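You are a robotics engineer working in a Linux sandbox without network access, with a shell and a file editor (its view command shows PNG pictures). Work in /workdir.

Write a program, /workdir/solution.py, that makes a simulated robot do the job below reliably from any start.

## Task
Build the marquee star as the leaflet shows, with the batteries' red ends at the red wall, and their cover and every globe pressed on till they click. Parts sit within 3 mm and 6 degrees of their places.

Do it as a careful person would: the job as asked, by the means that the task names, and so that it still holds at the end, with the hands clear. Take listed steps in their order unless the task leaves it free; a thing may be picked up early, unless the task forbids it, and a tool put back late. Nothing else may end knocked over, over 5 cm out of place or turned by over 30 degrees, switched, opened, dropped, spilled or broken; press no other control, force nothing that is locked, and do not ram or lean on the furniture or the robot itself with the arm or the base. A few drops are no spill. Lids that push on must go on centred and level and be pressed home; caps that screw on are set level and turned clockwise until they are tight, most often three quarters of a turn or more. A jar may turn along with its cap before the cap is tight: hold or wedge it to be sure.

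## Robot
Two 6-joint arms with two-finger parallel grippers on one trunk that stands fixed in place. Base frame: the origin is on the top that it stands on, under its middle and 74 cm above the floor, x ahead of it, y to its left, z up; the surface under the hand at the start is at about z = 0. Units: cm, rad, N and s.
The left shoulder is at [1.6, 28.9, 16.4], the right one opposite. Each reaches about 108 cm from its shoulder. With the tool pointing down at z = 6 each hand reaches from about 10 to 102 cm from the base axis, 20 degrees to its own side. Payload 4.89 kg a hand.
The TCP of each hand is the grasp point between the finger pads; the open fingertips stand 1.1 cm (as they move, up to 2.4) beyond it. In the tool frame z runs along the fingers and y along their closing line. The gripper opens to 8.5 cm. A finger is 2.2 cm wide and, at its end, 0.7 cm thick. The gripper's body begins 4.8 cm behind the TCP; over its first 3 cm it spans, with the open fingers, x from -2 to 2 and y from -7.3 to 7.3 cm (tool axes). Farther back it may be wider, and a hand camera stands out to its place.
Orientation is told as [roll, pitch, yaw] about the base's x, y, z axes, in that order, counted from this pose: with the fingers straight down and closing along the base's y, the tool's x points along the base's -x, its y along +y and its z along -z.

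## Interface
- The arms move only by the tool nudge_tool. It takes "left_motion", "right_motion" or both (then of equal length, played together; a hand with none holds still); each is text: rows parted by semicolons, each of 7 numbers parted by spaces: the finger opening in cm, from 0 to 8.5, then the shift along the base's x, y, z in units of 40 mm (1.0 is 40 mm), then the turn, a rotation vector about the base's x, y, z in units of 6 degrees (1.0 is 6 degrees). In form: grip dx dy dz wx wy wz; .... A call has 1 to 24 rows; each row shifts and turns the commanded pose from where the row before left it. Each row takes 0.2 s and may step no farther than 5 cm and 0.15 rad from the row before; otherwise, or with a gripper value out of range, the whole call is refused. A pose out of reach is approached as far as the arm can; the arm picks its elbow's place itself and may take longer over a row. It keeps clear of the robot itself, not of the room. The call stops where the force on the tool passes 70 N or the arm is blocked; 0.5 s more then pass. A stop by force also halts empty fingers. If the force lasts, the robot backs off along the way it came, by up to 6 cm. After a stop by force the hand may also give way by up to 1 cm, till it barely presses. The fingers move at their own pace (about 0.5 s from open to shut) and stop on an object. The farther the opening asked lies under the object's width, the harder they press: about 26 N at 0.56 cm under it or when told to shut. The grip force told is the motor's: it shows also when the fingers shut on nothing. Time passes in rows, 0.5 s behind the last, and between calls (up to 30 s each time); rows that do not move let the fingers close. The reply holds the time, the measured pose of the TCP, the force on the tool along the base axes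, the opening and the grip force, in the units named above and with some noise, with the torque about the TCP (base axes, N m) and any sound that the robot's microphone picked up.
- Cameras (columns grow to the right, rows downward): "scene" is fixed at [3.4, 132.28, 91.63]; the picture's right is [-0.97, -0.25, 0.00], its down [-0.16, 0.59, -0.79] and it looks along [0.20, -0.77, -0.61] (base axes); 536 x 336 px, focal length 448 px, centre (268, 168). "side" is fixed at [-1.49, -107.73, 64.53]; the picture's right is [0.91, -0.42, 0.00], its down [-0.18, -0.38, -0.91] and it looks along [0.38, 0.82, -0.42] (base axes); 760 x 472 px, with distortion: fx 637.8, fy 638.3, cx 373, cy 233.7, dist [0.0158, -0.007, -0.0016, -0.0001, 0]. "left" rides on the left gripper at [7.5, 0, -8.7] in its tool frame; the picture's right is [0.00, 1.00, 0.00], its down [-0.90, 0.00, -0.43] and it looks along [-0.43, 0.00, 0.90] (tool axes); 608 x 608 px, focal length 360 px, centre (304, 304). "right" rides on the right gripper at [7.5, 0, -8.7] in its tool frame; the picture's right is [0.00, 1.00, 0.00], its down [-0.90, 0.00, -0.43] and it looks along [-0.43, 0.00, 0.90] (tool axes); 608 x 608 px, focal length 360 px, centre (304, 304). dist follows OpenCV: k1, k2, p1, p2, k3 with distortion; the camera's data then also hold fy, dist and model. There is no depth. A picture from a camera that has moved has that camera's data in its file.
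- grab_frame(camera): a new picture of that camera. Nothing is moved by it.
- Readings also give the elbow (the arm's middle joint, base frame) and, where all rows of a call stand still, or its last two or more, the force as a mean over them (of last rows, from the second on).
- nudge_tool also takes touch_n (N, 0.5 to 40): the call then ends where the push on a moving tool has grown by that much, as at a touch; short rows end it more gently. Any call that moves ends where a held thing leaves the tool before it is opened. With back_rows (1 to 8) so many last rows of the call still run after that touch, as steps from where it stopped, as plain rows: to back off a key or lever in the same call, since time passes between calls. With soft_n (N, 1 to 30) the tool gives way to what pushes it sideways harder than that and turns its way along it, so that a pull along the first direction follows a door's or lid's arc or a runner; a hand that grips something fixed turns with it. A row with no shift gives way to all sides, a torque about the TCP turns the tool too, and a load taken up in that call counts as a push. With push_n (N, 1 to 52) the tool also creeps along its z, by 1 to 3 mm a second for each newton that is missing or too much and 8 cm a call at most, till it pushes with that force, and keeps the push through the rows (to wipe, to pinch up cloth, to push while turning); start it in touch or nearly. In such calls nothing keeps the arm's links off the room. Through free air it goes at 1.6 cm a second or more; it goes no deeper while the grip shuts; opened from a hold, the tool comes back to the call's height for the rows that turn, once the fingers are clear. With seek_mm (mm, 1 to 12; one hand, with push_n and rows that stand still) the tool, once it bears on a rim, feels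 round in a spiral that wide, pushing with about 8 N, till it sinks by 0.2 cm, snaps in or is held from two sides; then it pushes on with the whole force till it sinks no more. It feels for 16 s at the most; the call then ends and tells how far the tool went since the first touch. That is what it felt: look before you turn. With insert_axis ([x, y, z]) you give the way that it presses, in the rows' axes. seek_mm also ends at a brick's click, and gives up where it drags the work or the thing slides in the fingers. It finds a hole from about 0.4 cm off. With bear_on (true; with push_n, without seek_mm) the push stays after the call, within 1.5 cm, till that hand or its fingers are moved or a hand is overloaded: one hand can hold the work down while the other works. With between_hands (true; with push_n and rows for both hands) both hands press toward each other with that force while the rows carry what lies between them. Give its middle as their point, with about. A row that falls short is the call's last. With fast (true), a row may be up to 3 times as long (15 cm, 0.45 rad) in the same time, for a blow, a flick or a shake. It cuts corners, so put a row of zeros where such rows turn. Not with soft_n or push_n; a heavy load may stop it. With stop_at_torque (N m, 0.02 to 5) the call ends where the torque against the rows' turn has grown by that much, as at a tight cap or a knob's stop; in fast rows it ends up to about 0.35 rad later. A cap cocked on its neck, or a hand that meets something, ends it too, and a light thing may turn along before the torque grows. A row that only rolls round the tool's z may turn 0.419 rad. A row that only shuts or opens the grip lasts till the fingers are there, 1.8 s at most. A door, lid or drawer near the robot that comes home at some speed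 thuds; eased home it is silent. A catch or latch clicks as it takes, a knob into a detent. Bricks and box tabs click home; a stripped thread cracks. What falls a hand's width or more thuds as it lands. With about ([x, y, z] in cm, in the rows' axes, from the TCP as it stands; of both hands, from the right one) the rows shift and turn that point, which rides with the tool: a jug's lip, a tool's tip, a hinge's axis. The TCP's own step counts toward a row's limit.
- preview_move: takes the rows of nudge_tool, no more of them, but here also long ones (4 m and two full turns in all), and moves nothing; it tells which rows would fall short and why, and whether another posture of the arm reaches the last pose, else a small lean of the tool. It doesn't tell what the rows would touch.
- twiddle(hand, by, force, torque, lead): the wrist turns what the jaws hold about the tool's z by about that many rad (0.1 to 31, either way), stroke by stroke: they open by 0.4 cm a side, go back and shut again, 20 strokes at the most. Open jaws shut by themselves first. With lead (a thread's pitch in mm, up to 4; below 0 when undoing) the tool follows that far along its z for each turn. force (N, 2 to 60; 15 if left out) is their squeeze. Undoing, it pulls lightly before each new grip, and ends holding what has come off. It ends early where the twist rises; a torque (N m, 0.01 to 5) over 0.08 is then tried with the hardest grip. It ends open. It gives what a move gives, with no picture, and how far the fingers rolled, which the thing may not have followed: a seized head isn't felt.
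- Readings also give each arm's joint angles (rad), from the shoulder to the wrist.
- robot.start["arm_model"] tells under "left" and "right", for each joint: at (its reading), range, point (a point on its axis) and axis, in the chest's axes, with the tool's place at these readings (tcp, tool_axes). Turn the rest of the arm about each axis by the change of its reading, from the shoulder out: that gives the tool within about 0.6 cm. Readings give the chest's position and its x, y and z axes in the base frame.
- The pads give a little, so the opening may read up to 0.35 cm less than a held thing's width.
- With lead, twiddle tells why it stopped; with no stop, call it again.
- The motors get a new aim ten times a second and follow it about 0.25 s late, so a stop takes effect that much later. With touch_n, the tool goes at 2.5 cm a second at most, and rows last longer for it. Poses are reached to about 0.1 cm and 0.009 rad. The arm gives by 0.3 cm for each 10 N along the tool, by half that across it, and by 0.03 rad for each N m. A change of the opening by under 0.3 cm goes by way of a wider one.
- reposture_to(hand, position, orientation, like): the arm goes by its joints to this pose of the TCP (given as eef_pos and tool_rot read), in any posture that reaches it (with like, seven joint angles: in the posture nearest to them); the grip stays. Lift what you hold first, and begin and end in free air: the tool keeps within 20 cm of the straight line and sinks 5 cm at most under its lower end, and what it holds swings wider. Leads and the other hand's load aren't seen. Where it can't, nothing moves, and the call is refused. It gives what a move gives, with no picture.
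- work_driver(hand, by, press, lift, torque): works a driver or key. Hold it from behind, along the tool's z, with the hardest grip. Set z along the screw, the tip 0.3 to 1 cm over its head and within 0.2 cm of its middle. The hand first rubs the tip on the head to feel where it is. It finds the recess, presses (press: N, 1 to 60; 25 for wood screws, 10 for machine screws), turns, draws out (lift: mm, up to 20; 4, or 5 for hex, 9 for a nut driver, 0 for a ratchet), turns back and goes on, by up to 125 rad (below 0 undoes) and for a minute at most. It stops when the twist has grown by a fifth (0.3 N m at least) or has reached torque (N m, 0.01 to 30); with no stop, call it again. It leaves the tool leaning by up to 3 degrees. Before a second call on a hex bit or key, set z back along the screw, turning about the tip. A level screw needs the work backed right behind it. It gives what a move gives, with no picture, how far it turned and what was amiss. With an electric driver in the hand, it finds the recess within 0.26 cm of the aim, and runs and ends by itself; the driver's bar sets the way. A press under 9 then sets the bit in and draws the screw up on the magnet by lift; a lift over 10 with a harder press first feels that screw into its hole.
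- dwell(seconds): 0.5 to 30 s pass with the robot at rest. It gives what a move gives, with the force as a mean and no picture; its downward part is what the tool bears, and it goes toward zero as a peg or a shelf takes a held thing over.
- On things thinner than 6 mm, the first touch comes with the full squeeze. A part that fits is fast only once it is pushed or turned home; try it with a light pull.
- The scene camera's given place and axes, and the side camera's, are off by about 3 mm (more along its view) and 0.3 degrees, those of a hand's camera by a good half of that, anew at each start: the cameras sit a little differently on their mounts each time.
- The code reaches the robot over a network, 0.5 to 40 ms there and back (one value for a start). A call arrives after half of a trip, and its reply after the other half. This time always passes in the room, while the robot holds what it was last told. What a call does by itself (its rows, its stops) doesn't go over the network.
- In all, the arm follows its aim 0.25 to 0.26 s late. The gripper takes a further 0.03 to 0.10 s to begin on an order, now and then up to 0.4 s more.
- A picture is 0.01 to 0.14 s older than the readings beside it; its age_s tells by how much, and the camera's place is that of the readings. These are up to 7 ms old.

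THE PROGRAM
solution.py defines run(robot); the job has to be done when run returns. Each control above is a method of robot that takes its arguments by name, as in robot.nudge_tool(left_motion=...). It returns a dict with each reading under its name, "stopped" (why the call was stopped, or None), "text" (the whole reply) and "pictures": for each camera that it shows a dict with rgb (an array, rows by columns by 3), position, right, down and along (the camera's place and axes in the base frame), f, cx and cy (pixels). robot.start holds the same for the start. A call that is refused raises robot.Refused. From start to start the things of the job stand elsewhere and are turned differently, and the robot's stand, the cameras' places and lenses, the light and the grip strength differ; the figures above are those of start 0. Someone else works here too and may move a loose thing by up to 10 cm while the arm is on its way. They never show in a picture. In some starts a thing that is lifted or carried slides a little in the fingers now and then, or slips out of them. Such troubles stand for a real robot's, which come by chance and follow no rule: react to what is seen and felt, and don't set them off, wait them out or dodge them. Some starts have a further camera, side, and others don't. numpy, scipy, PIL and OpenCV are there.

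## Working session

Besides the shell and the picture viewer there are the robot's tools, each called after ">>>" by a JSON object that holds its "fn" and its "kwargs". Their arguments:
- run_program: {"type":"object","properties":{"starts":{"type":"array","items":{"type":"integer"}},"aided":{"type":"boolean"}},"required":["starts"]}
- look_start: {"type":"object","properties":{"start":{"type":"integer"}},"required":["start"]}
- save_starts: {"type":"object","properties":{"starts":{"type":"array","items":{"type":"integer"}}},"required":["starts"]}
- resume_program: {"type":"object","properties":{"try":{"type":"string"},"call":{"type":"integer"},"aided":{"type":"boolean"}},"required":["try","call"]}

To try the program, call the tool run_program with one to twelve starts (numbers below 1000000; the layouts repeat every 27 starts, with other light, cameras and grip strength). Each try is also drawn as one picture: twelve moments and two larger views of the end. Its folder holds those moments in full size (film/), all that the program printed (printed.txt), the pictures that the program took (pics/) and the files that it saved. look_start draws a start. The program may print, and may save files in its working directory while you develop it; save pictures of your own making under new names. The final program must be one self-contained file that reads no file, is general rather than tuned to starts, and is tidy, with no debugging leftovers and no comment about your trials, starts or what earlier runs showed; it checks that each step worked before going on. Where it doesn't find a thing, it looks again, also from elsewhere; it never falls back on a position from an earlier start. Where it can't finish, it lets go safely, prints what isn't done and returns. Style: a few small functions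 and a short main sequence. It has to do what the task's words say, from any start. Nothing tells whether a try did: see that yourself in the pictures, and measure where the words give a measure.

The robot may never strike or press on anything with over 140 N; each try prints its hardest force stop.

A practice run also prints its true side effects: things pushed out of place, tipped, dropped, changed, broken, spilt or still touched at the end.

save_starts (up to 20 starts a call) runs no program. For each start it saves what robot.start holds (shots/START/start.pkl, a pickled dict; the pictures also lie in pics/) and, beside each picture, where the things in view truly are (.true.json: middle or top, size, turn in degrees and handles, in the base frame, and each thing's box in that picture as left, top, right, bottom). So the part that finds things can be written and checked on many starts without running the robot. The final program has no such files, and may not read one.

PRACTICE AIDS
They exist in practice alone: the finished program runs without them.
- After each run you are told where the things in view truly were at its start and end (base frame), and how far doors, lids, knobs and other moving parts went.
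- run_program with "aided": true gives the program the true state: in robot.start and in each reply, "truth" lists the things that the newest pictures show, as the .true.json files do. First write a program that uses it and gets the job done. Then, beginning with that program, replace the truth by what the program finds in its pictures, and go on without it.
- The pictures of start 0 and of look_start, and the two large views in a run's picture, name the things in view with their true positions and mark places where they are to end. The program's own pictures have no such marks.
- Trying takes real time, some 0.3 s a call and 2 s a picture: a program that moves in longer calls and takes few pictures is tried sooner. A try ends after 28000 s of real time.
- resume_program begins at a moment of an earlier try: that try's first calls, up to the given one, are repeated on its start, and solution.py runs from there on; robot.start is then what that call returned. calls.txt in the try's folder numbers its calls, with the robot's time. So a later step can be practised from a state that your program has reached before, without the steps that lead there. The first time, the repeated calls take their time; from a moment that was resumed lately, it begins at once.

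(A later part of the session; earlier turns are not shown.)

>>> {"fn": "run_program", "kwargs": {"starts": [200,201,202,203,204,205,206,207,208,209,210,211]}}

```text
start 200: the program ran to its end; ended at 1173 s after 713 calls; force stops 0; side effects: none; picture: runs/032_start200/film.png
truly, at the start (base frame, cm): marquee star middle [32.7, 22.7, 2.4], turned -97.0 degrees; star face middle [38.5, 58.0, 0.9], turned -70.0 degrees; green battery middle [8.2, 14.8, 0.7], turned -61.0 degrees; green battery middle [41.8, -25.2, 0.7], turned 56.0 degrees; battery cover middle [18.7, -12.0, 0.5], turned 30.0 degrees; pink globe middle [27.8, -2.1, 2.2], turned -90.0 degrees; white globe middle [27.8, -6.9, 2.2], turned -90.0 degrees; pink globe middle [27.8, -16.5, 2.2], turned -90.0 degrees; white globe middle [27.8, -11.7, 2.2], turned -90.0 degrees; pink globe middle [39.1, 0.9, 1.6], turned -52.0 degrees; white globe middle [17.1, -25.2, 1.6], turned 5.0 degrees; pink globe middle [45.8, -4.9, 1.6], turned 87.0 degrees; white globe middle [33.3, -16.5, 2.2], turned -90.0 degrees; pink globe middle [42.9, -11.1, 1.6], turned 0.0 degrees; white globe middle [48.3, -12.8, 1.6], turned 14.0 degrees; star leaflet middle [62.6, 14.0, 13.3], turned -92.0 degrees
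truly, at the end (base frame, cm): marquee star middle [32.4, 22.6, 2.4], turned -97.0 degrees; star face middle [32.2, 22.6, 4.5], turned -97.0 degrees; green battery middle [32.3, 22.6, 1.7], turned -97.0 degrees; battery cover middle [30.9, 22.8, 3.0], turned 83.0 degrees; pink globe middle [41.1, 21.5, 5.6], turned -82.0 degrees; white globe middle [29.9, 27.9, 5.6], turned -67.0 degrees; pink globe middle [21.9, 17.8, 5.6], turned -52.0 degrees; white globe middle [25.7, 23.5, 5.6], turned -67.0 degrees; pink globe middle [23.4, 29.9, 5.6], turned -32.0 degrees; white globe middle [34.7, 19.3, 5.6], turned 37.0 degrees; pink globe middle [35.3, 32.1, 5.6], turned 109.0 degrees; white globe middle [35.5, 25.3, 5.6], turned -52.0 degrees; pink globe middle [32.9, 12.7, 5.6], turned 23.0 degrees; white globe middle [28.7, 18.1, 5.6], turned 52.0 degrees
Fitting a cover: the fingers missed the cover.
Fitting a cover: the cover left the fingers.
The star is built.

start 201: the program ran to its end; ended at 988 s after 628 calls; force stops 0; side effects: none; picture: runs/032_start201/film.png
truly, at the start (base frame, cm): marquee star middle [37.4, 17.1, 2.4], turned -95.0 degrees; star face middle [34.5, 53.4, 0.9], turned 83.0 degrees; green battery middle [12.4, -8.6, 0.7], turned -125.0 degrees; green battery middle [18.2, 12.0, 0.7], turned 155.0 degrees; battery cover middle [16.1, -19.0, 0.5], turned 155.0 degrees; pink globe middle [17.3, 0.8, 1.6], turned 9.0 degrees; white globe middle [32.8, -11.9, 2.2], turned -90.0 degrees; pink globe middle [32.8, -21.5, 2.2], turned -90.0 degrees; white globe middle [32.8, -16.7, 2.2], turned -90.0 degrees; pink globe middle [49.9, -6.8, 1.6], turned -14.0 degrees; white globe middle [28.3, -24.2, 1.6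], turned 172.0 degrees; pink globe middle [44.8, -12.2, 1.6], turned 58.0 degrees; white globe middle [50.6, -24.2, 1.6], turned 96.0 degrees; pink globe middle [24.1, -35.4, 1.6], turned 56.0 degrees; white globe middle [45.5, -17.1, 1.6], turned -178.0 degrees; star leaflet middle [65.7, 20.1, 13.3], turned -95.0 degrees
truly, at the end (base frame, cm): marquee star middle [37.4, 16.9, 2.4], turned -94.0 degrees; star face middle [34.9, 17.9, 4.5], turned 50.0 degrees; green battery middle [34.6, 17.1, 1.7], turned -94.0 degrees; green battery middle [37.3, 16.9, 1.7], turned -93.0 degrees; battery cover middle [36.0, 17.0, 3.0], turned -94.0 degrees; pink globe middle [28.1, 23.7, 5.6], turned 7.0 degrees; white globe middle [34.7, 22.1, 5.6], turned -79.0 degrees; pink globe middle [27.2, 11.6, 5.6], turned -50.0 degrees; white globe middle [30.8, 17.4, 5.6], turned -80.0 degrees; pink globe middle [46.2, 16.2, 5.6], turned -5.0 degrees; white globe middle [40.4, 19.7, 5.6], turned -145.0 degrees; pink globe middle [39.9, 26.5, 5.6], turned 99.0 degrees; white globe middle [34.0, 12.2, 5.6], turned 154.0 degrees; pink globe middle [38.4, 7.0, 5.6], turned 86.0 degrees; white globe middle [39.9, 13.6, 5.6], turned 177.0 degrees
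Fitting a face: the face left the fingers.
The star is built.

start 202: the program ran to its end; ended at 882 s after 584 calls; force stops 0; side effects: none; picture: runs/032_start202/film.png
truly, at the start (base frame, cm): marquee star middle [35.1, 13.0, 2.4], turned -90.0 degrees; star face middle [32.3, 46.2, 0.9], turned -105.0 degrees; green battery middle [20.4, -28.2, 0.7], turned -9.0 degrees; green battery middle [47.3, -27.2, 0.7], turned -16.0 degrees; battery cover middle [15.9, -19.2, 0.5], turned -71.0 degrees; pink globe middle [32.8, -7.1, 2.2], turned -90.0 degrees; white globe middle [32.8, -11.9, 2.2], turned -90.0 degrees; pink globe middle [32.8, -21.5, 2.2], turned -90.0 degrees; white globe middle [32.8, -16.7, 2.2], turned -90.0 degrees; pink globe middle [45.4, -7.8, 1.6], turned -104.0 degrees; white globe middle [20.5, -34.3, 1.6], turned -170.0 degrees; pink globe middle [51.9, -9.6, 1.6], turned 72.0 degrees; white globe middle [38.3, -21.5, 2.2], turned -90.0 degrees; pink globe middle [53.6, -25.5, 1.6], turned -15.0 degrees; white globe middle [52.7, -19.0, 1.6], turned 116.0 degrees; star leaflet middle [66.8, 11.4, 13.3], turned -93.0 degrees
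truly, at the end (base frame, cm): marquee star middle [34.7, 13.1, 2.4], turned -90.0 degrees; star face middle [33.6, 11.9, 4.5], turned -162.0 degrees; green battery middle [34.6, 13.1, 1.7], turned -90.0 degrees; green battery middle [31.9, 13.1, 1.7], turned -90.0 degrees; battery cover middle [33.2, 13.1, 3.0], turned -90.0 degrees; pink globe middle [43.5, 13.1, 5.6], turned -75.0 degrees; white globe middle [31.6, 18.1, 5.6], turned -76.0 degrees; pink globe middle [24.9, 19.2, 5.6], turned -45.0 degrees; white globe middle [28.0, 13.1, 5.6], turned -75.0 degrees; pink globe middle [36.4, 22.9, 5.6], turned -75.0 degrees; white globe middle [37.4, 10.1, 5.6], turned -155.0 degrees; pink globe middle [24.9, 7.1, 5.6], turned 117.0 degrees; white globe middle [37.4, 16.2, 5.6], turned -60.0 degrees; pink globe middle [36.4, 3.3, 5.6], turned 31.0 degrees; white globe middle [31.6, 8.2, 5.6], turned 147.0 degrees
The star is built.

start 203: the program ran to its end; ended at 843 s after 560 calls; force stops 0; side effects: none; picture: runs/032_start203/film.png
truly, at the start (base frame, cm): marquee star middle [27.7, 14.1, 2.4], turned -89.0 degrees; star face middle [50.9, 48.2, 0.9], turned 97.0 degrees; green battery middle [11.6, -8.2, 0.7], turned 113.0 degrees; green battery middle [16.9, -27.3, 0.7], turned -120.0 degrees; battery cover middle [13.2, -16.6, 0.5], turned 78.0 degrees; pink globe middle [33.0, -7.8, 2.2], turned -90.0 degrees; white globe middle [24.4, -14.0, 1.6], turned 53.0 degrees; pink globe middle [33.1, -22.2, 2.2], turned -90.0 degrees; white globe middle [33.0, -17.4, 2.2], turned -90.0 degrees; pink globe middle [48.1, 0.1, 1.6], turned 28.0 degrees; white globe middle [30.3, -36.0, 1.6], turned -180.0 degrees; pink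 globe middle [38.5, -12.6, 2.2], turned -90.0 degrees; white globe middle [38.6, -22.2, 2.2], turned -90.0 degrees; pink globe middle [38.6, -35.7, 1.6], turned -95.0 degrees; white globe middle [38.5, -17.4, 2.2], turned -90.0 degrees; star leaflet middle [65.0, 5.1, 13.3], turned -87.0 degrees
truly, at the end (base frame, cm): marquee star middle [27.3, 14.1, 2.4], turned -89.0 degrees; star face middle [24.7, 14.8, 4.5], turned 55.0 degrees; green battery middle [27.2, 14.1, 1.7], turned -89.0 degrees; pink globe middle [36.1, 14.2, 5.6], turned -74.0 degrees; white globe middle [20.6, 14.0, 5.6], turned 82.0 degrees; pink globe middle [17.6, 7.9, 5.6], turned -44.0 degrees; white globe middle [24.2, 19.0, 5.6], turned -74.0 degrees; pink globe middle [28.9, 23.9, 5.6], turned 41.0 degrees; white globe middle [30.0, 17.2, 5.6], turned -104.0 degrees; pink globe middle [17.4, 20.0, 5.6], turned -58.0 degrees; white globe middle [30.1, 11.1, 5.6], turned -59.0 degrees; pink globe middle [29.1, 4.3, 5.6], turned -31.0 degrees; white globe middle [24.3, 9.1, 5.6], turned -74.0 degrees
The star is built.

start 204: the program ran to its end; ended at 1228 s after 734 calls; force stops 0; side effects: none; picture: runs/032_start204/film.png
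truly, at the start (base frame, cm): marquee star middle [28.8, 20.4, 2.4], turned -91.0 degrees; star face middle [26.9, 53.6, 0.9], turned 176.0 degrees; green battery middle [10.4, 6.9, 0.7], turned 65.0 degrees; green battery middle [18.3, -30.6, 0.7], turned 24.0 degrees; battery cover middle [14.1, -19.8, 0.5], turned -70.0 degrees; pink globe middle [27.8, -2.1, 2.2], turned -90.0 degrees; white globe middle [24.0, -6.6, 1.2], turned -83.0 degrees; pink globe middle [27.8, -16.5, 2.2], turned -90.0 degrees; white globe middle [24.4, -11.9, 1.6], turned -100.0 degrees; pink globe middle [44.2, -3.1, 1.6], turned 88.0 degrees; white globe middle [30.6, -24.4, 1.6], turned -2.0 degrees; pink globe middle [50.8, -6.6, 1.6], turned 153.0 degrees; white globe middle [42.3, -8.6, 1.6], turned -11.0 degrees; pink globe middle [41.6, -24.6, 1.6], turned 111.0 degrees; white globe middle [33.3, -11.7, 2.2], turned -90.0 degrees; star leaflet middle [58.8, 29.6, 13.3], turned -80.0 degrees
truly, at the end (base frame, cm): marquee star middle [28.6, 20.6, 2.4], turned -91.0 degrees; star face middle [26.1, 21.3, 4.5], turned 53.0 degrees; green battery middle [25.8, 20.6, 1.7], turned -91.0 degrees; green battery middle [28.5, 20.6, 1.7], turned -91.0 degrees; battery cover middle [27.1, 20.6, 3.0], turned -91.0 degrees; pink globe middle [37.4, 20.5, 5.6], turned -76.0 degrees; white globe middle [31.3, 17.5, 5.6], turned -38.0 degrees; pink globe middle [18.9, 26.7, 5.6], turned -45.0 degrees; white globe middle [25.5, 15.6, 5.6], turned -74.0 degrees; pink globe middle [30.4, 30.3, 5.6], turned 117.0 degrees; white globe middle [31.4, 23.6, 5.6], turned 45.0 degrees; pink globe middle [30.2, 10.7, 5.6], turned -177.0 degrees; white globe middle [25.6, 25.5, 5.6], turned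 15.0 degrees; pink globe middle [18.7, 14.6, 5.6], turned 168.0 degrees; white globe middle [21.9, 20.6, 5.6], turned -46.0 degrees
Fitting a cover: the cover left the fingers.
Fitting a white globe: the white globe left the fingers.
The star is built.

start 205: the program ran to its end; ended at 1632 s after 1119 calls; force stops 0; side effects: none; picture: runs/032_start205/film.png
truly, at the start (base frame, cm): marquee star middle [34.2, 3.2, 2.4], turned -88.0 degrees; star face middle [31.2, 45.0, 0.9], turned -102.0 degrees; green battery middle [41.7, -22.3, 0.7], turned -157.0 degrees; green battery middle [12.0, 12.5, 0.7], turned 141.0 degrees; battery cover middle [0.9, -24.2, 0.5], turned 31.0 degrees; pink globe middle [28.8, -18.2, 2.2], turned -92.0 degrees; white globe middle [6.4, -12.9, 1.6], turned 99.0 degrees; white globe middle [9.1, -19.9, 1.6], turned -6.0 degrees; pink globe middle [34.3, -18.5, 2.2], turned -92.0 degrees; white globe middle [21.2, -41.6, 1.6], turned 38.0 degrees; pink globe middle [34.1, -23.3, 2.2], turned -92.0 degrees; white globe middle [33.8, -32.8, 2.2], turned -92.0 degrees; pink globe middle [31.0, -42.7, 1.2], turned -170.0 degrees; white globe middle [33.9, -28.1, 2.2], turned -92.0 degrees; star leaflet middle [62.1, 6.1, 13.3], turned -90.0 degrees; globe holder middle [31.2, -27.9, 0.6], turned -92.0 degrees
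truly, at the end (base frame, cm): marquee star middle [34.3, 3.4, 2.4], turned -88.0 degrees; star face middle [31.8, 2.5, 4.5], turned 128.0 degrees; green battery middle [31.4, 3.3, 1.7], turned -88.0 degrees; green battery middle [34.2, 3.4, 1.7], turned -88.0 degrees; battery cover middle [32.8, 3.3, 3.0], turned 92.0 degrees; pink globe middle [43.1, 3.7, 5.6], turned -72.0 degrees; white globe middle [31.0, 8.2, 5.6], turned 88.0 degrees; pink globe middle [24.7, -3.0, 5.6], turned -148.0 degrees; white globe middle [31.4, -1.7, 5.6], turned 7.0 degrees; pink globe middle [35.6, 13.3, 5.6], turned -89.0 degrees; white globe middle [37.1, 0.4, 5.6], turned 71.0 degrees; pink globe middle [24.3, 9.1, 5.6], turned -42.0 degrees; white globe middle [36.9, 6.6, 5.6], turned 0.0 degrees; pink globe middle [36.4, -6.3, 5.6], turned -76.0 degrees; white globe middle [27.6, 3.1, 5.6], turned -89.0 degrees; globe holder middle [31.2, -27.9, 0.6], turned -92.0 degrees
Fitting a battery: the fingers missed the battery.
Fitting a face: the face left the fingers.
Fitting a pink globe: the pink globe does not go home.
The star is built.

start 206: the program ran to its end; ended at 1022 s after 642 calls; force stops 0; side effects: none; picture: runs/032_start206/film.png
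truly, at the start (base frame, cm): marquee star middle [35.1, 8.0, 2.4], turned -90.0 degrees; star face middle [32.0, 40.1, 0.9], turned 5.0 degrees; green battery middle [11.0, 4.5, 0.7], turned -66.0 degrees; green battery middle [26.5, -36.4, 0.7], turned -157.0 degrees; battery cover middle [15.0, -29.7, 0.5], turned -81.0 degrees; pink globe middle [32.8, -12.1, 2.2], turned -90.0 degrees; white globe middle [32.8, -16.9, 2.2], turned -90.0 degrees; pink globe middle [32.8, -26.5, 2.2], turned -90.0 degrees; white globe middle [32.8, -21.7, 2.2], turned -90.0 degrees; pink globe middle [38.3, -12.1, 2.2], turned -90.0 degrees; white globe middle [34.9, -39.0, 1.6], turned -15.0 degrees; pink globe middle [46.6, -16.6, 1.6], turned -64.0 degrees; white globe middle [49.9, -31.0, 1.6], turned 135.0 degrees; pink globe middle [58.8, -27.3, 1.6], turned -41.0 degrees; white globe middle [54.1, -21.1, 1.6], turned -37.0 degrees; star leaflet middle [64.5, 4.9, 13.3], turned -99.0 degrees
truly, at the end (base frame, cm): marquee star middle [34.8, 7.8, 2.4], turned -90.0 degrees; star face middle [33.8, 9.1, 4.5], turned -18.0 degrees; green battery middle [34.7, 7.8, 1.7], turned -91.0 degrees; pink globe middle [43.6, 7.8, 5.6], turned -76.0 degrees; white globe middle [31.8, 12.8, 5.6], turned -90.0 degrees; pink globe middle [25.0, 13.9, 5.6], turned -30.0 degrees; white globe middle [28.1, 7.9, 5.6], turned -90.0 degrees; pink globe middle [36.6, 17.6, 5.6], turned -74.0 degrees; white globe middle [37.6, 10.9, 5.6], turned 45.0 degrees; pink globe middle [25.0, 1.8, 5.6], turned -34.0 degrees; white globe middle [37.5, 4.8, 5.6], turned -179.0 degrees; pink globe middle [36.5, -2.0, 5.6], turned -13.0 degrees; white globe middle [31.7, 2.9, 5.6], turned -53.0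 degrees
Fitting a face: the fingers missed the face.
The star is built.

start 207: the program ran to its end; ended at 938 s after 622 calls; force stops 0; side effects: none; picture: runs/032_start207/film.png
truly, at the start (base frame, cm): marquee star middle [37.3, 14.4, 2.4], turned -92.0 degrees; star face middle [32.9, 49.1, 0.9], turned -79.0 degrees; green battery middle [17.1, 16.2, 0.7], turned -163.0 degrees; green battery middle [20.8, -16.0, 0.7], turned -136.0 degrees; battery cover middle [11.9, -18.7, 0.5], turned 86.0 degrees; pink globe middle [32.8, -7.1, 2.2], turned -90.0 degrees; white globe middle [20.8, -12.8, 1.2], turned -53.0 degrees; pink globe middle [32.8, -21.5, 2.2], turned -90.0 degrees; white globe middle [32.8, -16.7, 2.2], turned -90.0 degrees; pink globe middle [38.3, -7.1, 2.2], turned -90.0 degrees; white globe middle [26.1, -28.8, 1.6], turned -119.0 degrees; pink globe middle [38.3, -11.9, 2.2], turned -90.0 degrees; white globe middle [53.9, -14.6, 1.6], turned -38.0 degrees; pink globe middle [35.3, -32.4, 1.6], turned 9.0 degrees; white globe middle [46.0, -13.0, 1.6], turned -165.0 degrees; star leaflet middle [65.2, 21.0, 13.3], turned -95.0 degrees
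truly, at the end (base frame, cm): marquee star middle [36.9, 14.2, 2.4], turned -92.0 degrees; star face middle [36.7, 14.2, 4.5], turned -92.0 degrees; green battery middle [34.1, 14.3, 1.7], turned -92.0 degrees; pink globe middle [45.7, 13.9, 5.6], turned -77.0 degrees; white globe middle [39.5, 11.1, 5.6], turned 130.0 degrees; pink globe middle [27.4, 20.7, 5.6], turned -48.0 degrees; white globe middle [33.6, 9.4, 5.6], turned -92.0 degrees; pink globe middle [26.9, 8.6, 5.6], turned -62.0 degrees; white globe middle [39.8, 17.2, 5.6], turned -47.0 degrees; pink globe middle [39.0, 23.9, 5.6], turned -77.0 degrees; white globe middle [34.0, 19.3, 5.6], turned 7.0 degrees; pink globe middle [38.2, 4.4, 5.6], turned 56.0 degrees; white globe middle [30.2, 14.5, 5.6], turned -122.0 degrees
The star is built.

start 208: the program ran to its end; ended at 990 s after 627 calls; force stops 0; side effects: none; picture: runs/032_start208/film.png
truly, at the start (base frame, cm): marquee star middle [22.1, 11.5, 2.4], turned 0.0 degrees; star face middle [44.3, 48.4, 0.9], turned -171.0 degrees; green battery middle [39.9, 9.7, 0.7], turned 105.0 degrees; green battery middle [30.3, -38.0, 0.7], turned 90.0 degrees; battery cover middle [16.8, -28.5, 0.5], turned 109.0 degrees; pink globe middle [40.7, 0.2, 1.6], turned 11.0 degrees; white globe middle [32.9, -16.9, 2.2], turned -90.0 degrees; pink globe middle [32.9, -26.5, 2.2], turned -90.0 degrees; white globe middle [14.5, -17.2, 1.6], turned 32.0 degrees; pink globe middle [45.1, -6.7, 1.6], turned -77.0 degrees; white globe middle [26.8, -26.7, 1.6], turned 57.0 degrees; pink globe middle [43.6, -21.2, 1.6], turned 3.0 degrees; white globe middle [38.4, -26.5, 2.2], turned -90.0 degrees; pink globe middle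 [50.5, -31.2, 1.6], turned -2.0 degrees; white globe middle [38.4, -21.7, 2.2], turned -90.0 degrees; star leaflet middle [61.2, -2.1, 13.3], turned -99.0 degrees
truly, at the end (base frame, cm): marquee star middle [22.1, 11.2, 2.4], turned 0.0 degrees; star face middle [20.8, 10.1, 4.5], turned 72.0 degrees; green battery middle [22.1, 8.4, 1.7], turned 0.0 degrees; green battery middle [22.1, 11.1, 1.7], turned 0.0 degrees; battery cover middle [22.1, 9.7, 3.0], turned 0.0 degrees; pink globe middle [22.2, 20.0, 5.6], turned 43.0 degrees; white globe middle [22.0, 4.5, 5.6], turned -46.0 degrees; pink globe middle [12.3, 13.0, 5.6], turned -15.0 degrees; white globe middle [17.1, 8.2, 5.6], turned 44.0 degrees; pink globe middle [16.0, 1.4, 5.6], turned -45.0 degrees; white globe middle [25.2, 13.9, 5.6], turned 117.0 degrees; pink globe middle [28.1, 1.3, 5.6], turned 28.0 degrees; white globe middle [19.1, 14.0, 5.6], turned -76.0 degrees; pink globe middle [31.9, 12.8, 5.6], turned 58.0 degrees; white globe middle [27.0, 8.1, 5.6], turned -46.0 degrees
Fitting a battery: the battery left the fingers.
The star is built.

start 209: the program ran to its end; ended at 885 s after 596 calls; force stops 0; side effects: none; picture: runs/032_start209/film.png
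truly, at the start (base frame, cm): marquee star middle [35.7, 5.6, 2.4], turned -102.0 degrees; star face middle [32.2, 43.6, 0.9], turned 82.0 degrees; green battery middle [8.5, -0.7, 0.7], turned 97.0 degrees; green battery middle [8.3, -7.0, 0.7], turned 25.0 degrees; battery cover middle [13.2, -22.6, 0.5], turned 143.0 degrees; pink globe middle [29.7, -16.9, 1.6], turned -109.0 degrees; white globe middle [32.8, -21.9, 2.2], turned -90.0 degrees; pink globe middle [32.8, -31.5, 2.2], turned -90.0 degrees; white globe middle [32.8, -26.7, 2.2], turned -90.0 degrees; pink globe middle [38.3, -17.1, 2.2], turned -90.0 degrees; white globe middle [32.2, -39.6, 1.6], turned 90.0 degrees; pink globe middle [52.5, -19.5, 1.6], turned 65.0 degrees; white globe middle [38.3, -31.5, 2.2], turned -90.0 degrees; pink globe middle [54.8, -27.9, 1.6], turned 114.0 degrees; white globe middle [47.3, -19.3, 1.6], turned 81.0 degrees; star leaflet middle [66.7, 6.6, 13.3], turned -89.0 degrees
truly, at the end (base frame, cm): marquee star middle [35.3, 5.6, 2.4], turned -102.0 degrees; star face middle [33.0, 6.8, 4.5], turned 42.0 degrees; green battery middle [35.2, 5.6, 1.7], turned -102.0 degrees; green battery middle [32.5, 6.2, 1.7], turned -102.0 degrees; pink globe middle [39.0, 14.8, 5.6], turned -91.0 degrees; white globe middle [28.8, 7.0, 5.6], turned -87.0 degrees; pink globe middle [27.0, 13.6, 5.6], turned -27.0 degrees; white globe middle [31.3, 1.4, 5.6], turned -87.0 degrees; pink globe middle [44.0, 3.8, 5.6], turned -72.0 degrees; white globe middle [38.6, 8.0, 5.6], turned 169.0 degrees; pink globe middle [24.5, 1.7, 5.6], turned 96.0 degrees; white globe middle [37.4, 2.1, 5.6], turned -57.0 degrees; pink globe middle [35.0, -4.3, 5.6], turned 147.0 degrees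; white globe middle [33.3, 11.1, 5.6], turned 115.0 degrees; globe holder middle [35.6, -26.7, 0.6], turned -90.0 degrees
The star is built.

start 210: the program ran to its end; ended at 883 s after 605 calls; force stops 0; side effects: none; picture: runs/032_start210/film.png
truly, at the start (base frame, cm): marquee star middle [35.1, 13.0, 2.4], turned -90.0 degrees; star face middle [34.6, 48.4, 0.9], turned -7.0 degrees; green battery middle [22.1, -28.1, 0.7], turned 84.0 degrees; green battery middle [13.2, -23.4, 0.7], turned -25.0 degrees; battery cover middle [21.8, -19.9, 0.5], turned -66.0 degrees; pink globe middle [31.6, -5.7, 2.2], turned -88.0 degrees; white globe middle [31.7, -10.5, 2.2], turned -88.0 degrees; pink globe middle [32.0, -20.1, 2.2], turned -88.0 degrees; white globe middle [31.9, -15.3, 2.2], turned -88.0 degrees; pink globe middle [45.4, -6.4, 1.6], turned 106.0 degrees; white globe middle [33.0, -28.0, 1.6], turned 108.0 degrees; pink globe middle [37.2, -10.3, 2.2], turned -88.0 degrees; white globe middle [56.4, -25.1, 1.6], turned -91.0 degrees; pink globe middle [29.9, -34.5, 1.6], turned -146.0 degrees; white globe middle [52.6, -6.3, 1.6], turned -159.0 degrees; star leaflet middle [66.1, 20.6, 13.3], turned -92.0 degrees
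truly, at the end (base frame, cm): marquee star middle [34.6, 13.0, 2.4], turned -90.0 degrees; star face middle [33.5, 14.2, 4.5], turned -18.0 degrees; green battery middle [31.8, 13.0, 1.7], turned -90.0 degrees; battery cover middle [33.2, 13.0, 3.0], turned -90.0 degrees; pink globe middle [24.8, 19.0, 5.6], turned -75.0 degrees; white globe middle [31.5, 17.9, 5.6], turned -75.0 degrees; pink globe middle [24.9, 6.9, 5.6], turned -45.0 degrees; white globe middle [28.0, 13.0, 5.6], turned -74.0 degrees; pink globe middle [43.5, 13.0, 5.6], turned 121.0 degrees; white globe middle [37.4, 16.1, 5.6], turned 151.0 degrees; pink globe middle [36.3, 22.8, 5.6], turned -58.0 degrees; white globe middle [37.4, 10.0, 5.6], turned -46.0 degrees; pink globe middle [36.4, 3.2, 5.6], turned -86.0 degrees; white globe middle [31.6, 8.0, 5.6], turned -146.0 degrees
The star is built.

start 211: the program ran to its end; ended at 861 s after 571 calls; force stops 0; side effects: none; picture: runs/032_start211/film.png
truly, at the start (base frame, cm): marquee star middle [35.1, 13.0, 2.4], turned -90.0 degrees; star face middle [35.4, 46.0, 0.9], turned -90.0 degrees; green battery middle [9.1, 1.7, 0.7], turned -2.0 degrees; green battery middle [15.7, 5.9, 0.7], turned 18.0 degrees; battery cover middle [17.1, -23.9, 0.5], turned -5.0 degrees; pink globe middle [17.2, -6.0, 1.6], turned 114.0 degrees; white globe middle [32.8, -11.9, 2.2], turned -90.0 degrees; pink globe middle [32.8, -21.5, 2.2], turned -90.0 degrees; white globe middle [32.8, -16.7, 2.2], turned -90.0 degrees; pink globe middle [38.3, -7.1, 2.2], turned -90.0 degrees; white globe middle [19.0, -14.8, 1.6], turned 157.0 degrees; pink globe middle [51.7, -7.3, 1.6], turned 22.0 degrees; white globe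 middle [46.8, -23.4, 1.6], turned 12.0 degrees; pink globe middle [30.9, -38.5, 1.6], turned 49.0 degrees; white globe middle [48.9, -13.6, 1.6], turned -111.0 degrees; star leaflet middle [67.4, 3.2, 13.3], turned -86.0 degrees
truly, at the end (base frame, cm): marquee star middle [34.9, 12.8, 2.4], turned -90.0 degrees; star face middle [33.8, 11.5, 4.5], turned -163.0 degrees; green battery middle [34.8, 12.8, 1.7], turned -90.0 degrees; battery cover middle [33.4, 12.9, 3.0], turned 90.0 degrees; pink globe middle [25.1, 18.9, 5.6], turned 132.0 degrees; white globe middle [31.8, 17.8, 5.6], turned -75.0 degrees; pink globe middle [25.1, 6.8, 5.6], turned -45.0 degrees; white globe middle [28.2, 12.9, 5.6], turned -75.0 degrees; pink globe middle [43.7, 12.8, 5.6], turned -75.0 degrees; white globe middle [31.8, 7.9, 5.6], turned 155.0 degrees; pink globe middle [36.7, 22.6, 5.6], turned 49.0 degrees; white globe middle [37.7, 15.9, 5.6], turned 57.0 degrees; pink globe middle [36.6, 3.0, 5.6], turned 120.0 degrees; white globe middle [37.6, 9.8, 5.6], turned -80.0 degrees
The star is built.
```

```bash
cd /workdir; for s in 200 201 204 205 208; do echo "== $s"; grep -n -B6 -A1 "TROUBLE" runs/032_start$s/trace.txt | grep -v "loose\|leaflet" | cut -c1-230; done
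```

```text
== 200
28- 124  208 STEP 2 cover real 417
29- 125  208   choose grip a cover cost 0.77 [ 18.67 -12.09   2.78  29.89   0.  ] clear 3.09 [ 18.67 -12.09   0.28  29.89   0.  ] q1.00 ready
30- 129  214   choose grip a cover cost 0.10 [ 18.69 -12.08   2.71  30.     0.  ] clear 3.07 [ 18.69 -12.08   0.21  30.     0.  ] q0.97 ready
31- 131  222    nudge r {'touch_n': 6} [ 18.69 -12.12   4.04] F [0.1 0.8 0.4] op 2.41  
32- 132  226    nudge r {'touch_n': 3} [ 18.73 -12.04   2.38] F [ 0.4 -0.5  0.1] op 2.41 stopped in row 13 (right hand): the force on the tool changed by as mu 
33- 134  227    shut 0.01 [ 18.72 -12.02   2.5 ]
34: 135  228 TROUBLE the fingers missed the cover
35- 187  322   rim 3 [30.96 22.78  4.72 65.09  0.  ] moved [-0.29 -0.22 -0.91] q0.98 [-0.12  0.04 -0.38 -0.06 -0.03  0.05]
--
46- 209  389   choose grip a cover cost 0.05 [ 39.  -33.    2.8  -0.    0. ] clear 9.00 [ 39.  -33.    0.3   0.    0. ] q1.00 ready
47- 212  390   choose grip a cover cost 0.02 [ 38.98 -32.82   2.66  -0.24   0.  ] clear 9.00 [ 38.98 -32.82   0.16  -0.24   0.  ] q1.00 ready
48- 214  398    nudge r {'touch_n': 6} [ 38.75 -32.71   3.91] F [ 0.3 -0.2  0.8] op 2.4  
49- 215  401    nudge r {'touch_n': 3} [ 39.04 -32.69   2.64] F [ 0.6 -0.2  0. ] op 2.4 stopped in row 11 (right hand): the force on the tool changed by as mu 
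50- 217  403    shut 1.18 [ 39.07 -32.66   2.76]
51- 220  408    nudge r {} [41.06 -4.63 11.83] F [ 0.7 -0.6  0.1] op 0.0 stopped in row 12 (right hand): the held thing left the tool; the comm heard: thud
52: 220  408 TROUBLE the cover left the fingers
53- 272  496   rim 3 [30.95 22.79  4.72 65.09  0.  ] moved [-0.05 -0.21 -0.91] q0.97 [-0.12  0.04 -0.38 -0.06 -0.03  0.05]
== 201
41- 174  295   rim 3 [35.92 17.01  4.72 67.49  0.  ] moved [0.17 0.01 1.49] q0.98 [-0.08 -0.12 -0.06 -0.25  0.02  0.03]
42- 175  295   choose grip a face cost 0.76 [36.04 53.45  2.75 28.77  0.  ] clear 9.00 [36.04 53.45  0.35 28.77  0.  ] q1.00 ready
43- 178  301   choose grip a face cost 0.04 [35.82 53.2   2.77 28.78  0.  ] clear 9.00 [35.82 53.2   0.37 28.78  0.  ] q1.00 ready
44- 180  312    nudge l {'touch_n': 6} [35.76 53.1   3.99] F [ 0.3 -0.9 -0.2] op 4.65  
45- 181  315    nudge l {'touch_n': 3} [35.82 53.05  2.9 ] F [-0.1 -0.4 -0.4] op 4.65  
46- 182  316    shut 3.4 [35.84 53.08  2.93]
47: 183  318 TROUBLE the face left the fingers
48- 231  394   rim 3 [35.93 16.98  4.72 67.44  0.  ] moved [-0.07 -0.02 -1.56] q0.95 [-0.02 -0.01 -0.31 -0.02 -0.06 -0.13]
== 204
37- 146  241   choose grip a cover cost 3.72 [ 14.01 -19.52   3.04 110.37  15.  ] clear 5.15 [ 14.14 -19.88   0.34 110.37   0.  ] q1.00 RELAY lean 15
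38- 154  250   choose grip a cover cost 2.92 [ 13.97 -19.52   3.04 110.32  15.  ] clear 5.35 [ 14.1  -19.88   0.33 110.32   0.  ] q1.00 RELAY lean 15
39- 156  258    nudge r {'touch_n': 6} [ 13.79 -19.31   4.26] F [-0.6 -0.8  0.1] op 2.36  
40- 157  261    nudge r {'touch_n': 3} [ 13.97 -19.48   2.81] F [-0.4  0.1  0. ] op 2.36 stopped in row 12 (right hand): the force on the tool changed by as mu 
41- 159  262    shut 1.21 [ 13.9  -19.59   2.95]
42- 161  264   choose put the cover down cost 0.57 [ 51.34 -17.85   3.    24.    15.  ] clear 4.00 [ 51.  -18.    0.3  24.    0. ] q1.00 RELAY lean 15
43: 162  270 TROUBLE the cover left the fingers
44- 163  271    nudge r {} [ 53.3  -16.97  10.84] F [ 0.4 -0.1  0.3] op 0.0 stopped in row 2 (right hand): the held thing left the tool; the comma 
--
122- 439  740   choose grip a white globe cost 6.12 [24.3  -6.73  2.8   4.04  0.  ] clear 0.43 [ 24.3   -6.73   1.38 -10.96  73.  ] q0.96 RELAY lean 0
123- 442  748    nudge r {'touch_n': 6} [24.23 -6.7   3.92] F [ 0.4 -0.1 -0.7] op 3.69  
124- 443  750    nudge r {'touch_n': 3} [24.23 -6.65  2.81] F [0.  0.7 0.2] op 3.69  
125- 444  750    shut 2.52 [24.23 -6.65  2.81]
126- 446  752   choose put the white globe down cost 0.30 [ 43.   -12.     2.72 -33.     0.  ] clear 2.58 [ 43.  -12.    1.3 312.   73. ] q1.00 RELAY lean 0
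127- 447  755    nudge r {} [ 42.98 -12.03  11.43] F [ 0.8  0.3 -0.8] op 0.0 stopped in row 11 (right hand): the held thing left the tool; the comm 
128: 447  755 TROUBLE the white globe left the fingers
129- 499  848   rim 3 [27.15 20.48  4.72 -0.55  0.  ] moved [-0.1  -0.02 -0.55] q0.95 [ 0.02  0.16  0.01  0.08 -0.07 -0.12]
== 205
5-  43   66   choose grip a battery cost 0.63 [ 41.69 -22.39   2.57  23.58   0.  ] clear 2.49 [  41.69  -22.39    0.73 -156.42    0.  ] q0.98 ready
6-  47  103   choose grip a battery cost 0.15 [ 41.7  -22.36   2.57  23.21   0.  ] clear 2.61 [  41.7   -22.36    0.73 -156.79    0.  ] q0.96 ready
7-  49  110    nudge r {'touch_n': 6} [ 41.79 -22.39   3.71] F [-0.1  0.6  0.1] op 2.62  
8-  50  112    nudge r {'touch_n': 3} [ 41.79 -22.37   2.55] F [-0.7 -0.1 -0.1] op 2.62  
9-  51  113    shut 0.03 [ 41.79 -22.37   2.55]
10:  52  114 TROUBLE the fingers missed the battery
11- 104  206   rim 3 [32.74  3.09  4.72  2.24  0.  ] moved [ 0.24 -0.41 -0.76] q0.85 [ 0.25  0.05 -0.25  0.1  -0.12  0.03]
--
68- 287  525   choose grip a face cost 0.03 [50.  47.   2.8 24.   0. ] clear 9.00 [50.  47.   0.4 24.   0. ] q1.00 ready
69- 290  527   choose grip a face cost 0.00 [50.04 47.    2.82 23.76  0.  ] clear 9.00 [50.04 47.    0.42 23.76  0.  ] q1.00 ready
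70- 292  538    nudge l {'touch_n': 6} [50.14 47.05  4.03] F [-0.2  0.1  0. ] op 4.56  
71- 293  541    nudge l {'touch_n': 3} [50.26 47.    2.88] F [ 0.2  0.5 -0.9] op 4.56  
72- 294  542    shut 3.38 [50.24 47.01  2.88]
73- 295  544    nudge l {} [50.14 46.85 11.95] F [-0.4 -0.2  0.1] op 0.01 stopped in row 7 (left hand): the held thing left the tool; the comman 
74: 295  544 TROUBLE the face left the fingers
75- 343  623   rim 3 [32.62  2.96  4.72  2.34  0.  ] moved [ 0.12 -0.29 -0.66] q0.80 [ 0.25  0.05 -0.25  0.1  -0.12  0.03]
--
189- 771 1119   held [-0.57 -0.06  2.71] change [-0.04 -0.01  0.21] turn 0.00 q0.91/6 pitch -1.3
190- 771 1119   rim 1 [32.83  3.18  4.72  2.72  0.  ] moved [-0.01 -0.03 -0.04] q0.79
191- 772 1119   seat [42.57  3.41  8.71 32.72  0.  ]
192- 773 1121    nudge r {'touch_n': 6} [42.6   3.48 10.15] F [0.6 0.1 0.6] op 2.41  
193- 796 1147   lower True +0.08,-0.02,-0.2 z1.35/-0 | +0.08,-0.01,-0.2 z1.14/-0 | +0.01,-0.07,+0.3 z0.92/1 | -0.00,-0.09,+0.3 z0.82/-0 | -0.07,+0.01,-0.2 z0.72/0 | -0.06,+0.02,-0.2 z0.63/1 | +0.04,+0.01,-0.2 z0.57/-0 | -0.02,-0.0
194- 796 1147   pressed False off [ 0.15  0.09 -0.59] yaw -0.24
195: 796 1147 TROUBLE the pink globe does not go home
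196- 797 1147   choose put the pink globe down cost 0.23 [ 43.43 -17.09   4.76  15.     0.  ] clear 2.95 [ 44.   -17.     2.05   0.     0.  ] q1.00 ready
== 208
18-  93  157   choose grip a battery cost 3.42 [ 30.36 -38.42   2.78 -90.28  15.  ] clear 3.27 [ 30.36 -38.11   0.73  89.72   0.  ] q0.83 RELAY lean 15
19-  95  164    nudge r {'touch_n': 6} [ 30.04 -38.62   3.92] F [ 1.6  0.1 -0.3] op 2.65  
20-  96  166    nudge r {'touch_n': 3} [ 30.42 -38.35   2.77] F [0.6 0.9 0.3] op 2.65  
21-  97  167    shut 1.45 [ 30.41 -38.35   2.76]
22-  99  169   choose put the battery down cost 0.81 [ 50.3  -41.06   2.78 -12.    15.  ] clear 4.26 [ 50.   -41.     0.72 168.     0.  ] q1.00 RELAY lean 15
23- 100  175    nudge r {} [ 52.36 -41.49  10.39] F [-0.7 -0.8  0.7] op 0.0 stopped in row 24 (right hand): the held thing left the tool; the comm heard: thud
24: 100  175 TROUBLE the battery left the fingers
25- 153  266   rim 3 [21.98  9.94  4.72 17.75  0.  ] moved [-0.02 -0.31 -0.25] q0.87 [ 0.05  0.12 -0.04 -0.08  0.08 -0.12]
```

```bash
cd /workdir; sed -n 35,45p runs/032_start200/trace.txt | cut -c1-260; echo; sed -n 163,215p runs/032_start205/trace.txt | cut -c1-900
```

```text
 187  322   rim 3 [30.96 22.78  4.72 65.09  0.  ] moved [-0.29 -0.22 -0.91] q0.98 [-0.12  0.04 -0.38 -0.06 -0.03  0.05]
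 187  322   leaflet [52.5  14.02  0.   -2.    0.  ] star [ 30.96  22.78   0.   353.09   0.  ] real 567
 187  322   loose cover [ 12.8 -18.8   0.1  28.9   0. ] 1.00; face [37.2 57.4  0.5 19.5  0. ] 1.00; pink  [27.9 -2.2  2.5  0.   0. ] 1.00; pink  [39.1  0.8  2.1  0.   0. ] 1.00; pink  [45.8 -5.   2.2  0.   0. ] 1.00; pink  [ 42.9 -11.3   2.2   0.    0. ] 1.00;
 190  322   choose grip a cover cost 3.68 [ 13.12 -18.65   2.84  28.94  15.  ] clear 2.44 [ 12.79 -18.83   0.13  28.94   0.  ] q1.00 RELAY lean 15
 196  359   choose grip a cover cost 2.83 [ 13.15 -18.58   2.98  28.99  15.  ] clear 2.63 [ 12.82 -18.76   0.28  28.99   0.  ] q1.00 RELAY lean 15
 198  368    nudge r {'touch_n': 6} [ 13.43 -18.4    4.17] F [ 0.  -0.1 -0.3] op 2.39  
 199  371    nudge r {'touch_n': 3} [ 13.03 -18.53   2.82] F [ 0.4 -0.1 -0.6] op 2.39 stopped in row 12 (right hand): the force on the tool changed by as mu 
 201  372    shut 1.21 [ 13.08 -18.42   2.93]
 203  374   choose put the cover down cost 0.80 [ 39.38 -33.     3.    -0.    15.  ] clear 9.00 [ 39.  -33.    0.3   0.    0. ] q1.00 RELAY lean 15
 205  382    nudge r {'touch_n': 6} [ 39.25 -32.8    4.2 ] F [ 0.4 -0.2 -0.8] op 1.21  
 206  386    nudge r {'touch_n': 2} [ 39.33 -32.72   2.93] F [ 0.5  0.3 -0.2] op 1.21 stopped in row 15 (right hand): the force on the tool changed by as mu 

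 675 1007   lower True +0.06,-0.00,+0.4 z1.13/-1 | -0.03,-0.04,-0.2 z0.98/0 | -0.10,+0.02,-0.2 z0.86/-1 | -0.02,+0.05,-0.2 z0.79/-0 | -0.03,-0.00,-0.2 z0.60/-0 | -0.05,-0.03,+0.4 z0.47/-0 | -0.06,+0.05,-0.2 z0.46/-0 | -0.06,-0.00,-0.2 z0.37/0 | -0.02,+0.02,+0.4 z0.22/3 | -0.01,+0.03,+0.4 z0.22/3 | -0.01,+0.03,+0.4 z0.20/5 | +0.04,+0.09,+0.4 z0.10/5 snap | +0.04,+0.09,+0.4 z0.09/8 | +0.03,+0.09,+0.4 z0.09/13
 675 1007   pressed True off [0.03 0.09 0.09] yaw 0.36
 678 1011 STEP 9 pink globe real 1538
 679 1011   choose grip a pink globe cost 0.42 [ 28.84 -18.17   3.88  15.     0.  ] clear 2.03 [ 28.84 -18.17   2.46   0.     0.  ] q1.00 ready
 682 1015   choose grip a pink globe cost 0.02 [ 28.82 -18.31   4.15  15.     0.  ] clear 2.23 [ 28.82 -18.31   2.73   0.     0.  ] q1.00 ready
 684 1024    nudge r {'touch_n': 6} [ 28.89 -18.37   5.34] F [0.1 0.3 0.5] op 3.72  
 685 1026    nudge r {'touch_n': 3} [ 28.88 -18.23   4.07] F [ 0.2  0.2 -0.1] op 3.72  
 686 1027    shut 2.43 [ 28.88 -18.23   4.07]
 690 1032   held [-0.37 -0.07  2.31] change [-0.37 -0.07  0.89] turn -0.00 q0.88/15 pitch -2.4
 690 1032   rim 1 [32.81  3.18  4.72  2.71  0.  ] moved [0.04 0.05 0.36] q0.75
 691 1032   seat [42.72  3.53  8.31 32.71  0.  ]
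 692 1035    nudge r {'touch_n': 6} [42.79  3.55  9.71] F [ 1.  -0.2  0.2] op 2.43  
 712 1057   lower True +0.05,+0.01,+0.1 z1.39/-1 | -0.00,-0.01,+0.1 z1.23/-1 | -0.08,-0.08,+0.1 z1.14/-0 | -0.00,-0.04,+0.1 z1.03/-0 | +0.09,+0.01,+0.1 z0.91/-0 | +0.07,+0.00,+0.1 z0.70/0 | -0.01,+0.05,+0.1 z0.60/0 | +0.08,-0.01,-0.2 z0.43/-0 | -0.09,+0.01,-0.2 z0.30/0 | -0.06,+0.01,-0.2 z0.22/0 | -0.09,+0.00,-0.2 z0.12/-0 | -0.07,+0.00,-0.2 z-0.11/-0 | -0.07,+0.00,-0.2 z-0.13/2 | -0.11,+0.07,-0.2 z-0.10/4 | -0.10,+0.08,-0.2 z-0.11/6 | -0.12,+0.07,-0.2 z-0.12/7 | -0.13,+0.06,-0.2 z-0.13/11 | -0.09,+0.10,-0.2 z-0.13/14 | -0.07,+0.11,-0.2 z-0.14/17 | -0.01,+0.16,-0.2 z-0.17/20
 712 1057   pressed False off [-0.01  0.16 -0.17] yaw -0.22
 716 1060   held [-0.53 -0.09  2.6 ] change [-0.16 -0.02  0.3 ] turn 0.00 q0.88/15 pitch -2.4
 716 1060   rim 1 [32.83  3.18  4.72  2.71  0.  ] moved [ 0.02 -0.    0.  ] q0.82
 717 1060   seat [42.6   3.45  8.6  32.71  0.  ]
 718 1063    nudge r {'touch_n': 6} [42.63  3.53 10.19] F [-0.2 -0.1 -0.2] op 2.41  
 740 1088   lower True -0.04,-0.00,-0.2 z1.41/-1 | -0.05,-0.00,+0.3 z1.25/0 | +0.03,+0.09,+0.3 z1.14/-0 | +0.02,-0.06,-0.2 z1.05/0 | -0.05,-0.00,-0.2 z0.84/0 | -0.05,+0.01,+0.3 z0.79/0 | -0.06,+0.03,+0.3 z0.69/0 | -0.05,+0.03,-0.2 z0.52/-0 | +0.03,-0.05,-0.2 z0.43/-0 | -0.04,+0.03,-0.2 z0.24/-1 | -0.04,+0.04,-0.2 z0.06/0 | -0.05,+0.03,-0.2 z-0.03/0 | -0.12,-0.04,-0.2 z-0.20/0 | -0.09,-0.00,-0.2 z-0.28/0 | -0.07,+0.01,-0.2 z-0.40/0 | -0.06,+0.01,-0.2 z-0.42/2 | -0.05,+0.02,-0.2 z-0.43/5 | +0.05,+0.05,-0.2 z-0.45/7 | +0.10,+0.08,-0.2 z-0.46/10 | +0.10,+0.08,-0.2 z-0.47/14 | +0.12,+0.10,-0.2 z-0.46/16 | +0.10,+0.08,-0.2 z-0.47/18
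 740 1088   pressed False off [ 0.1   0.08 -0.47] yaw -0.23
 744 1090   held [-0.53 -0.05  2.51] change [-0.    0.03 -0.1 ] turn 0.00 q0.90/3 pitch -2.2
 744 1090   rim 1 [32.84  3.21  4.72  2.77  0.  ] moved [0.01 0.03 0.06] q0.90
 745 1090   seat [42.62  3.47  8.51 32.77  0.  ]
 746 1092    nudge r {'touch_n': 6} [42.68  3.45  9.92] F [-0.3  0.5 -0.1] op 2.41  
 767 1116   lower True +0.08,-0.02,+0.2 z1.34/-1 | -0.07,+0.01,-0.3 z1.13/0 | +0.01,+0.06,-0.3 z1.06/-0 | +0.01,+0.07,+0.2 z0.98/0 | -0.05,-0.05,+0.2 z0.85/0 | -0.01,-0.02,-0.3 z0.69/-1 | -0.09,-0.08,+0.2 z0.55/-0 | -0.00,+0.02,-0.3 z0.43/-0 | +0.08,+0.07,-0.3 z0.34/-1 | +0.14,-0.01,-0.3 z0.24/0 | +0.13,-0.01,-0.3 z0.14/0 | +0.14,+0.01,-0.3 z-0.01/-0 | +0.08,-0.08,-0.3 z-0.12/-0 | +0.05,-0.07,-0.3 z-0.23/-0 | +0.05,-0.07,-0.3 z-0.31/0 | +0.06,-0.06,-0.3 z-0.33/2 | +0.09,-0.03,-0.3 z-0.35/7 | +0.15,+0.00,+0.2 z-0.35/9 | +0.11,+0.04,+0.2 z-0.36/12 | +0.09,+0.05,+0.2 z-0.39/16 | +0.14,+0.03,+0.3 z-0.39/19
 767 1116   pressed False off [ 0.14  0.03 -0.39] yaw 0.35
 771 1119   held [-0.57 -0.06  2.71] change [-0.04 -0.01  0.21] turn 0.00 q0.91/6 pitch -1.3
 771 1119   rim 1 [32.83  3.18  4.72  2.72  0.  ] moved [-0.01 -0.03 -0.04] q0.79
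 772 1119   seat [42.57  3.41  8.71 32.72  0.  ]
 773 1121    nudge r {'touch_n': 6} [42.6   3.48 10.15] F [0.6 0.1 0.6] op 2.41  
 796 1147   lower True +0.08,-0.02,-0.2 z1.35/-0 | +0.08,-0.01,-0.2 z1.14/-0 | +0.01,-0.07,+0.3 z0.92/1 | -0.00,-0.09,+0.3 z0.82/-0 | -0.07,+0.01,-0.2 z0.72/0 | -0.06,+0.02,-0.2 z0.63/1 | +0.04,+0.01,-0.2 z0.57/-0 | -0.02,-0.05,+0.3 z0.47/-0 | -0.11,+0.03,+0.3 z0.38/0 | +0.04,+0.01,-0.2 z0.14/-0 | +0.07,+0.02,-0.2 z0.04/0 | +0.06,+0.02,-0.2 z-0.06/0 | +0.06,+0.03,-0.2 z-0.16/0 | +0.04,+0.02,-0.2 z-0.27/1 | -0.00,-0.00,-0.2 z-0.32/0 | -0.02,-0.02,-0.2 z-0.42/1 | +0.09,+0.01,-0.2 z-0.52/3 | +0.08,+0.02,-0.2 z-0.53/3 | +0.10,+0.05,-0.2 z-0.55/7 | +0.12,+0.04,-0.2 z-0.57/9 | +0.12,+0.05,-0.2 z-0.58/14 | +0.13,+0.06,-0.2 z-0.59/16 | +0.15,+0.09,-0.2 z-0.59/19
 796 1147   pressed False off [ 0.15  0.09 -0.59] yaw -0.24
 796 1147 TROUBLE the pink globe does not go home
 797 1147   choose put the pink globe down cost 0.23 [ 43.43 -17.09   4.76  15.     0.  ] clear 2.95 [ 44.   -17.     2.05   0.     0.  ] q1.00 ready
 800 1155    nudge r {'touch_n': 6} [ 43.62 -17.16   5.99] F [ 0.4 -0.2 -0.1] op 2.41  
 801 1159    nudge r {'touch_n': 2} [ 43.53 -17.08   3.95] F [0.2 0.3 0. ] op 2.41  
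 854 1251   rim 3 [32.83  3.22  4.72  2.77  0.  ] moved [ 0.08 -0.03 -0.23] q0.84 [ 0.25  0.05 -0.25  0.1  -0.12  0.03]
 854 1251   leaflet [52.  6.  0.  0.  0.] star [32.83  3.22  0.    2.77  0.  ] real 1919
 854 1251   loose pink  [ 31.2 -43.1   2.1 -86.   73. ] 0.93; pink  [ 15.1 -33.5   3.2   0.    0. ] 1.00; pink  [ 34.2 -23.3   2.7   0.    0. ] 1.00; pink  [ 34.4 -18.5   3.    0.    0. ] 1.00; pink  [ 43.5 -17.1   2.6   0.    0. ] 1.00
 855 1251   choose grip a pink globe cost 0.46 [ 43.48 -17.14   4.02  15.     0.  ] clear 2.62 [ 43.48 -17.14   2.6    0.     0.  ] q1.00 ready
 859 1285   choose grip a pink globe cost 0.00 [ 43.44 -17.21   3.67  15.     0.  ] clear 2.55 [ 43.44 -17.21   2.25   0.     0.  ] q1.00 ready
 861 1294    nudge r {'touch_n': 6} [ 43.45 -17.26   4.75] F [ 0.5 -0.2  0. ] op 3.68  
 862 1297    nudge r {'touch_n': 3} [ 43.39 -17.22   3.49] F [-0.4  0.8 -0.7] op 3.68  
 863 1298    shut 2.43 [ 43.39 -17.22   3.49]
 867 1303   held [-0.13 -0.07  1.45] change [-0.13 -0.07  0.03] turn 0.00 q0.88/15 pitch -0.0
 867 1303   rim 1 [32.83  3.2   4.72  2.74  0.  ] moved [-0.01 -0.02 -0.03] q0.88
 868 1303   seat [42.94  3.68  7.45 32.74  0.  ]
 869 1306    nudge r {'touch_n': 6} [43.04  3.73  8.75] F [-1.3 -0.2 -0.2] op 2.43  
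 885 1324   lower True -0.04,+0.05,-0.4 z1.20/-0 | +0.01,-0.02,+0.1 z1.10/0 | +0.02,-0.02,+0.1 z0.89/0 | +0.02,-0.02,+0.1 z0.89/-0 | +0.06,+0.02,-0.1 z0.66/0 | -0.08,+0.03,-0.1 z0.59/0 | -0.05,+0.02,-0.1 z0.51/1 | +0.01,-0.00,-0.1 z0.37/1 | -0.01,-0.01,-0.1 z0.22/2 | -0.01,-0.00,-0.1 z0.09/0 | +0.00,-0.06,-0.1 z0.01/1 | +0.00,-0.06,-0.1 z0.00/2 | +0.00,-0.05,-0.1 z-0.01/6 | -0.02,-0.06,-0.1 z-0.02/8 | +0.04,-0.03,-0.1 z-0.12/9 snap | +0.04,-0.02,-0.1 z-0.12/12
 885 1324   pressed True off [ 0.04 -0.02 -0.12] yaw -0.14
 888 1327 STEP 10 pink globe real 2031
 889 1327   choose grip a pink globe cost 0.52 [ 34.37 -18.53   4.14  45.     0.  ] clear 0.94 [ 34.37 -18.53   2.72   0.     0.  ] q1.00 ready
 892 1332   choose grip a pink globe cost 0.05 [ 34.34 -18.55   4.18  45.     0.  ] clear 0.89 [ 34.34 -18.55   2.76   0.     0.  ] q1.00 ready
```

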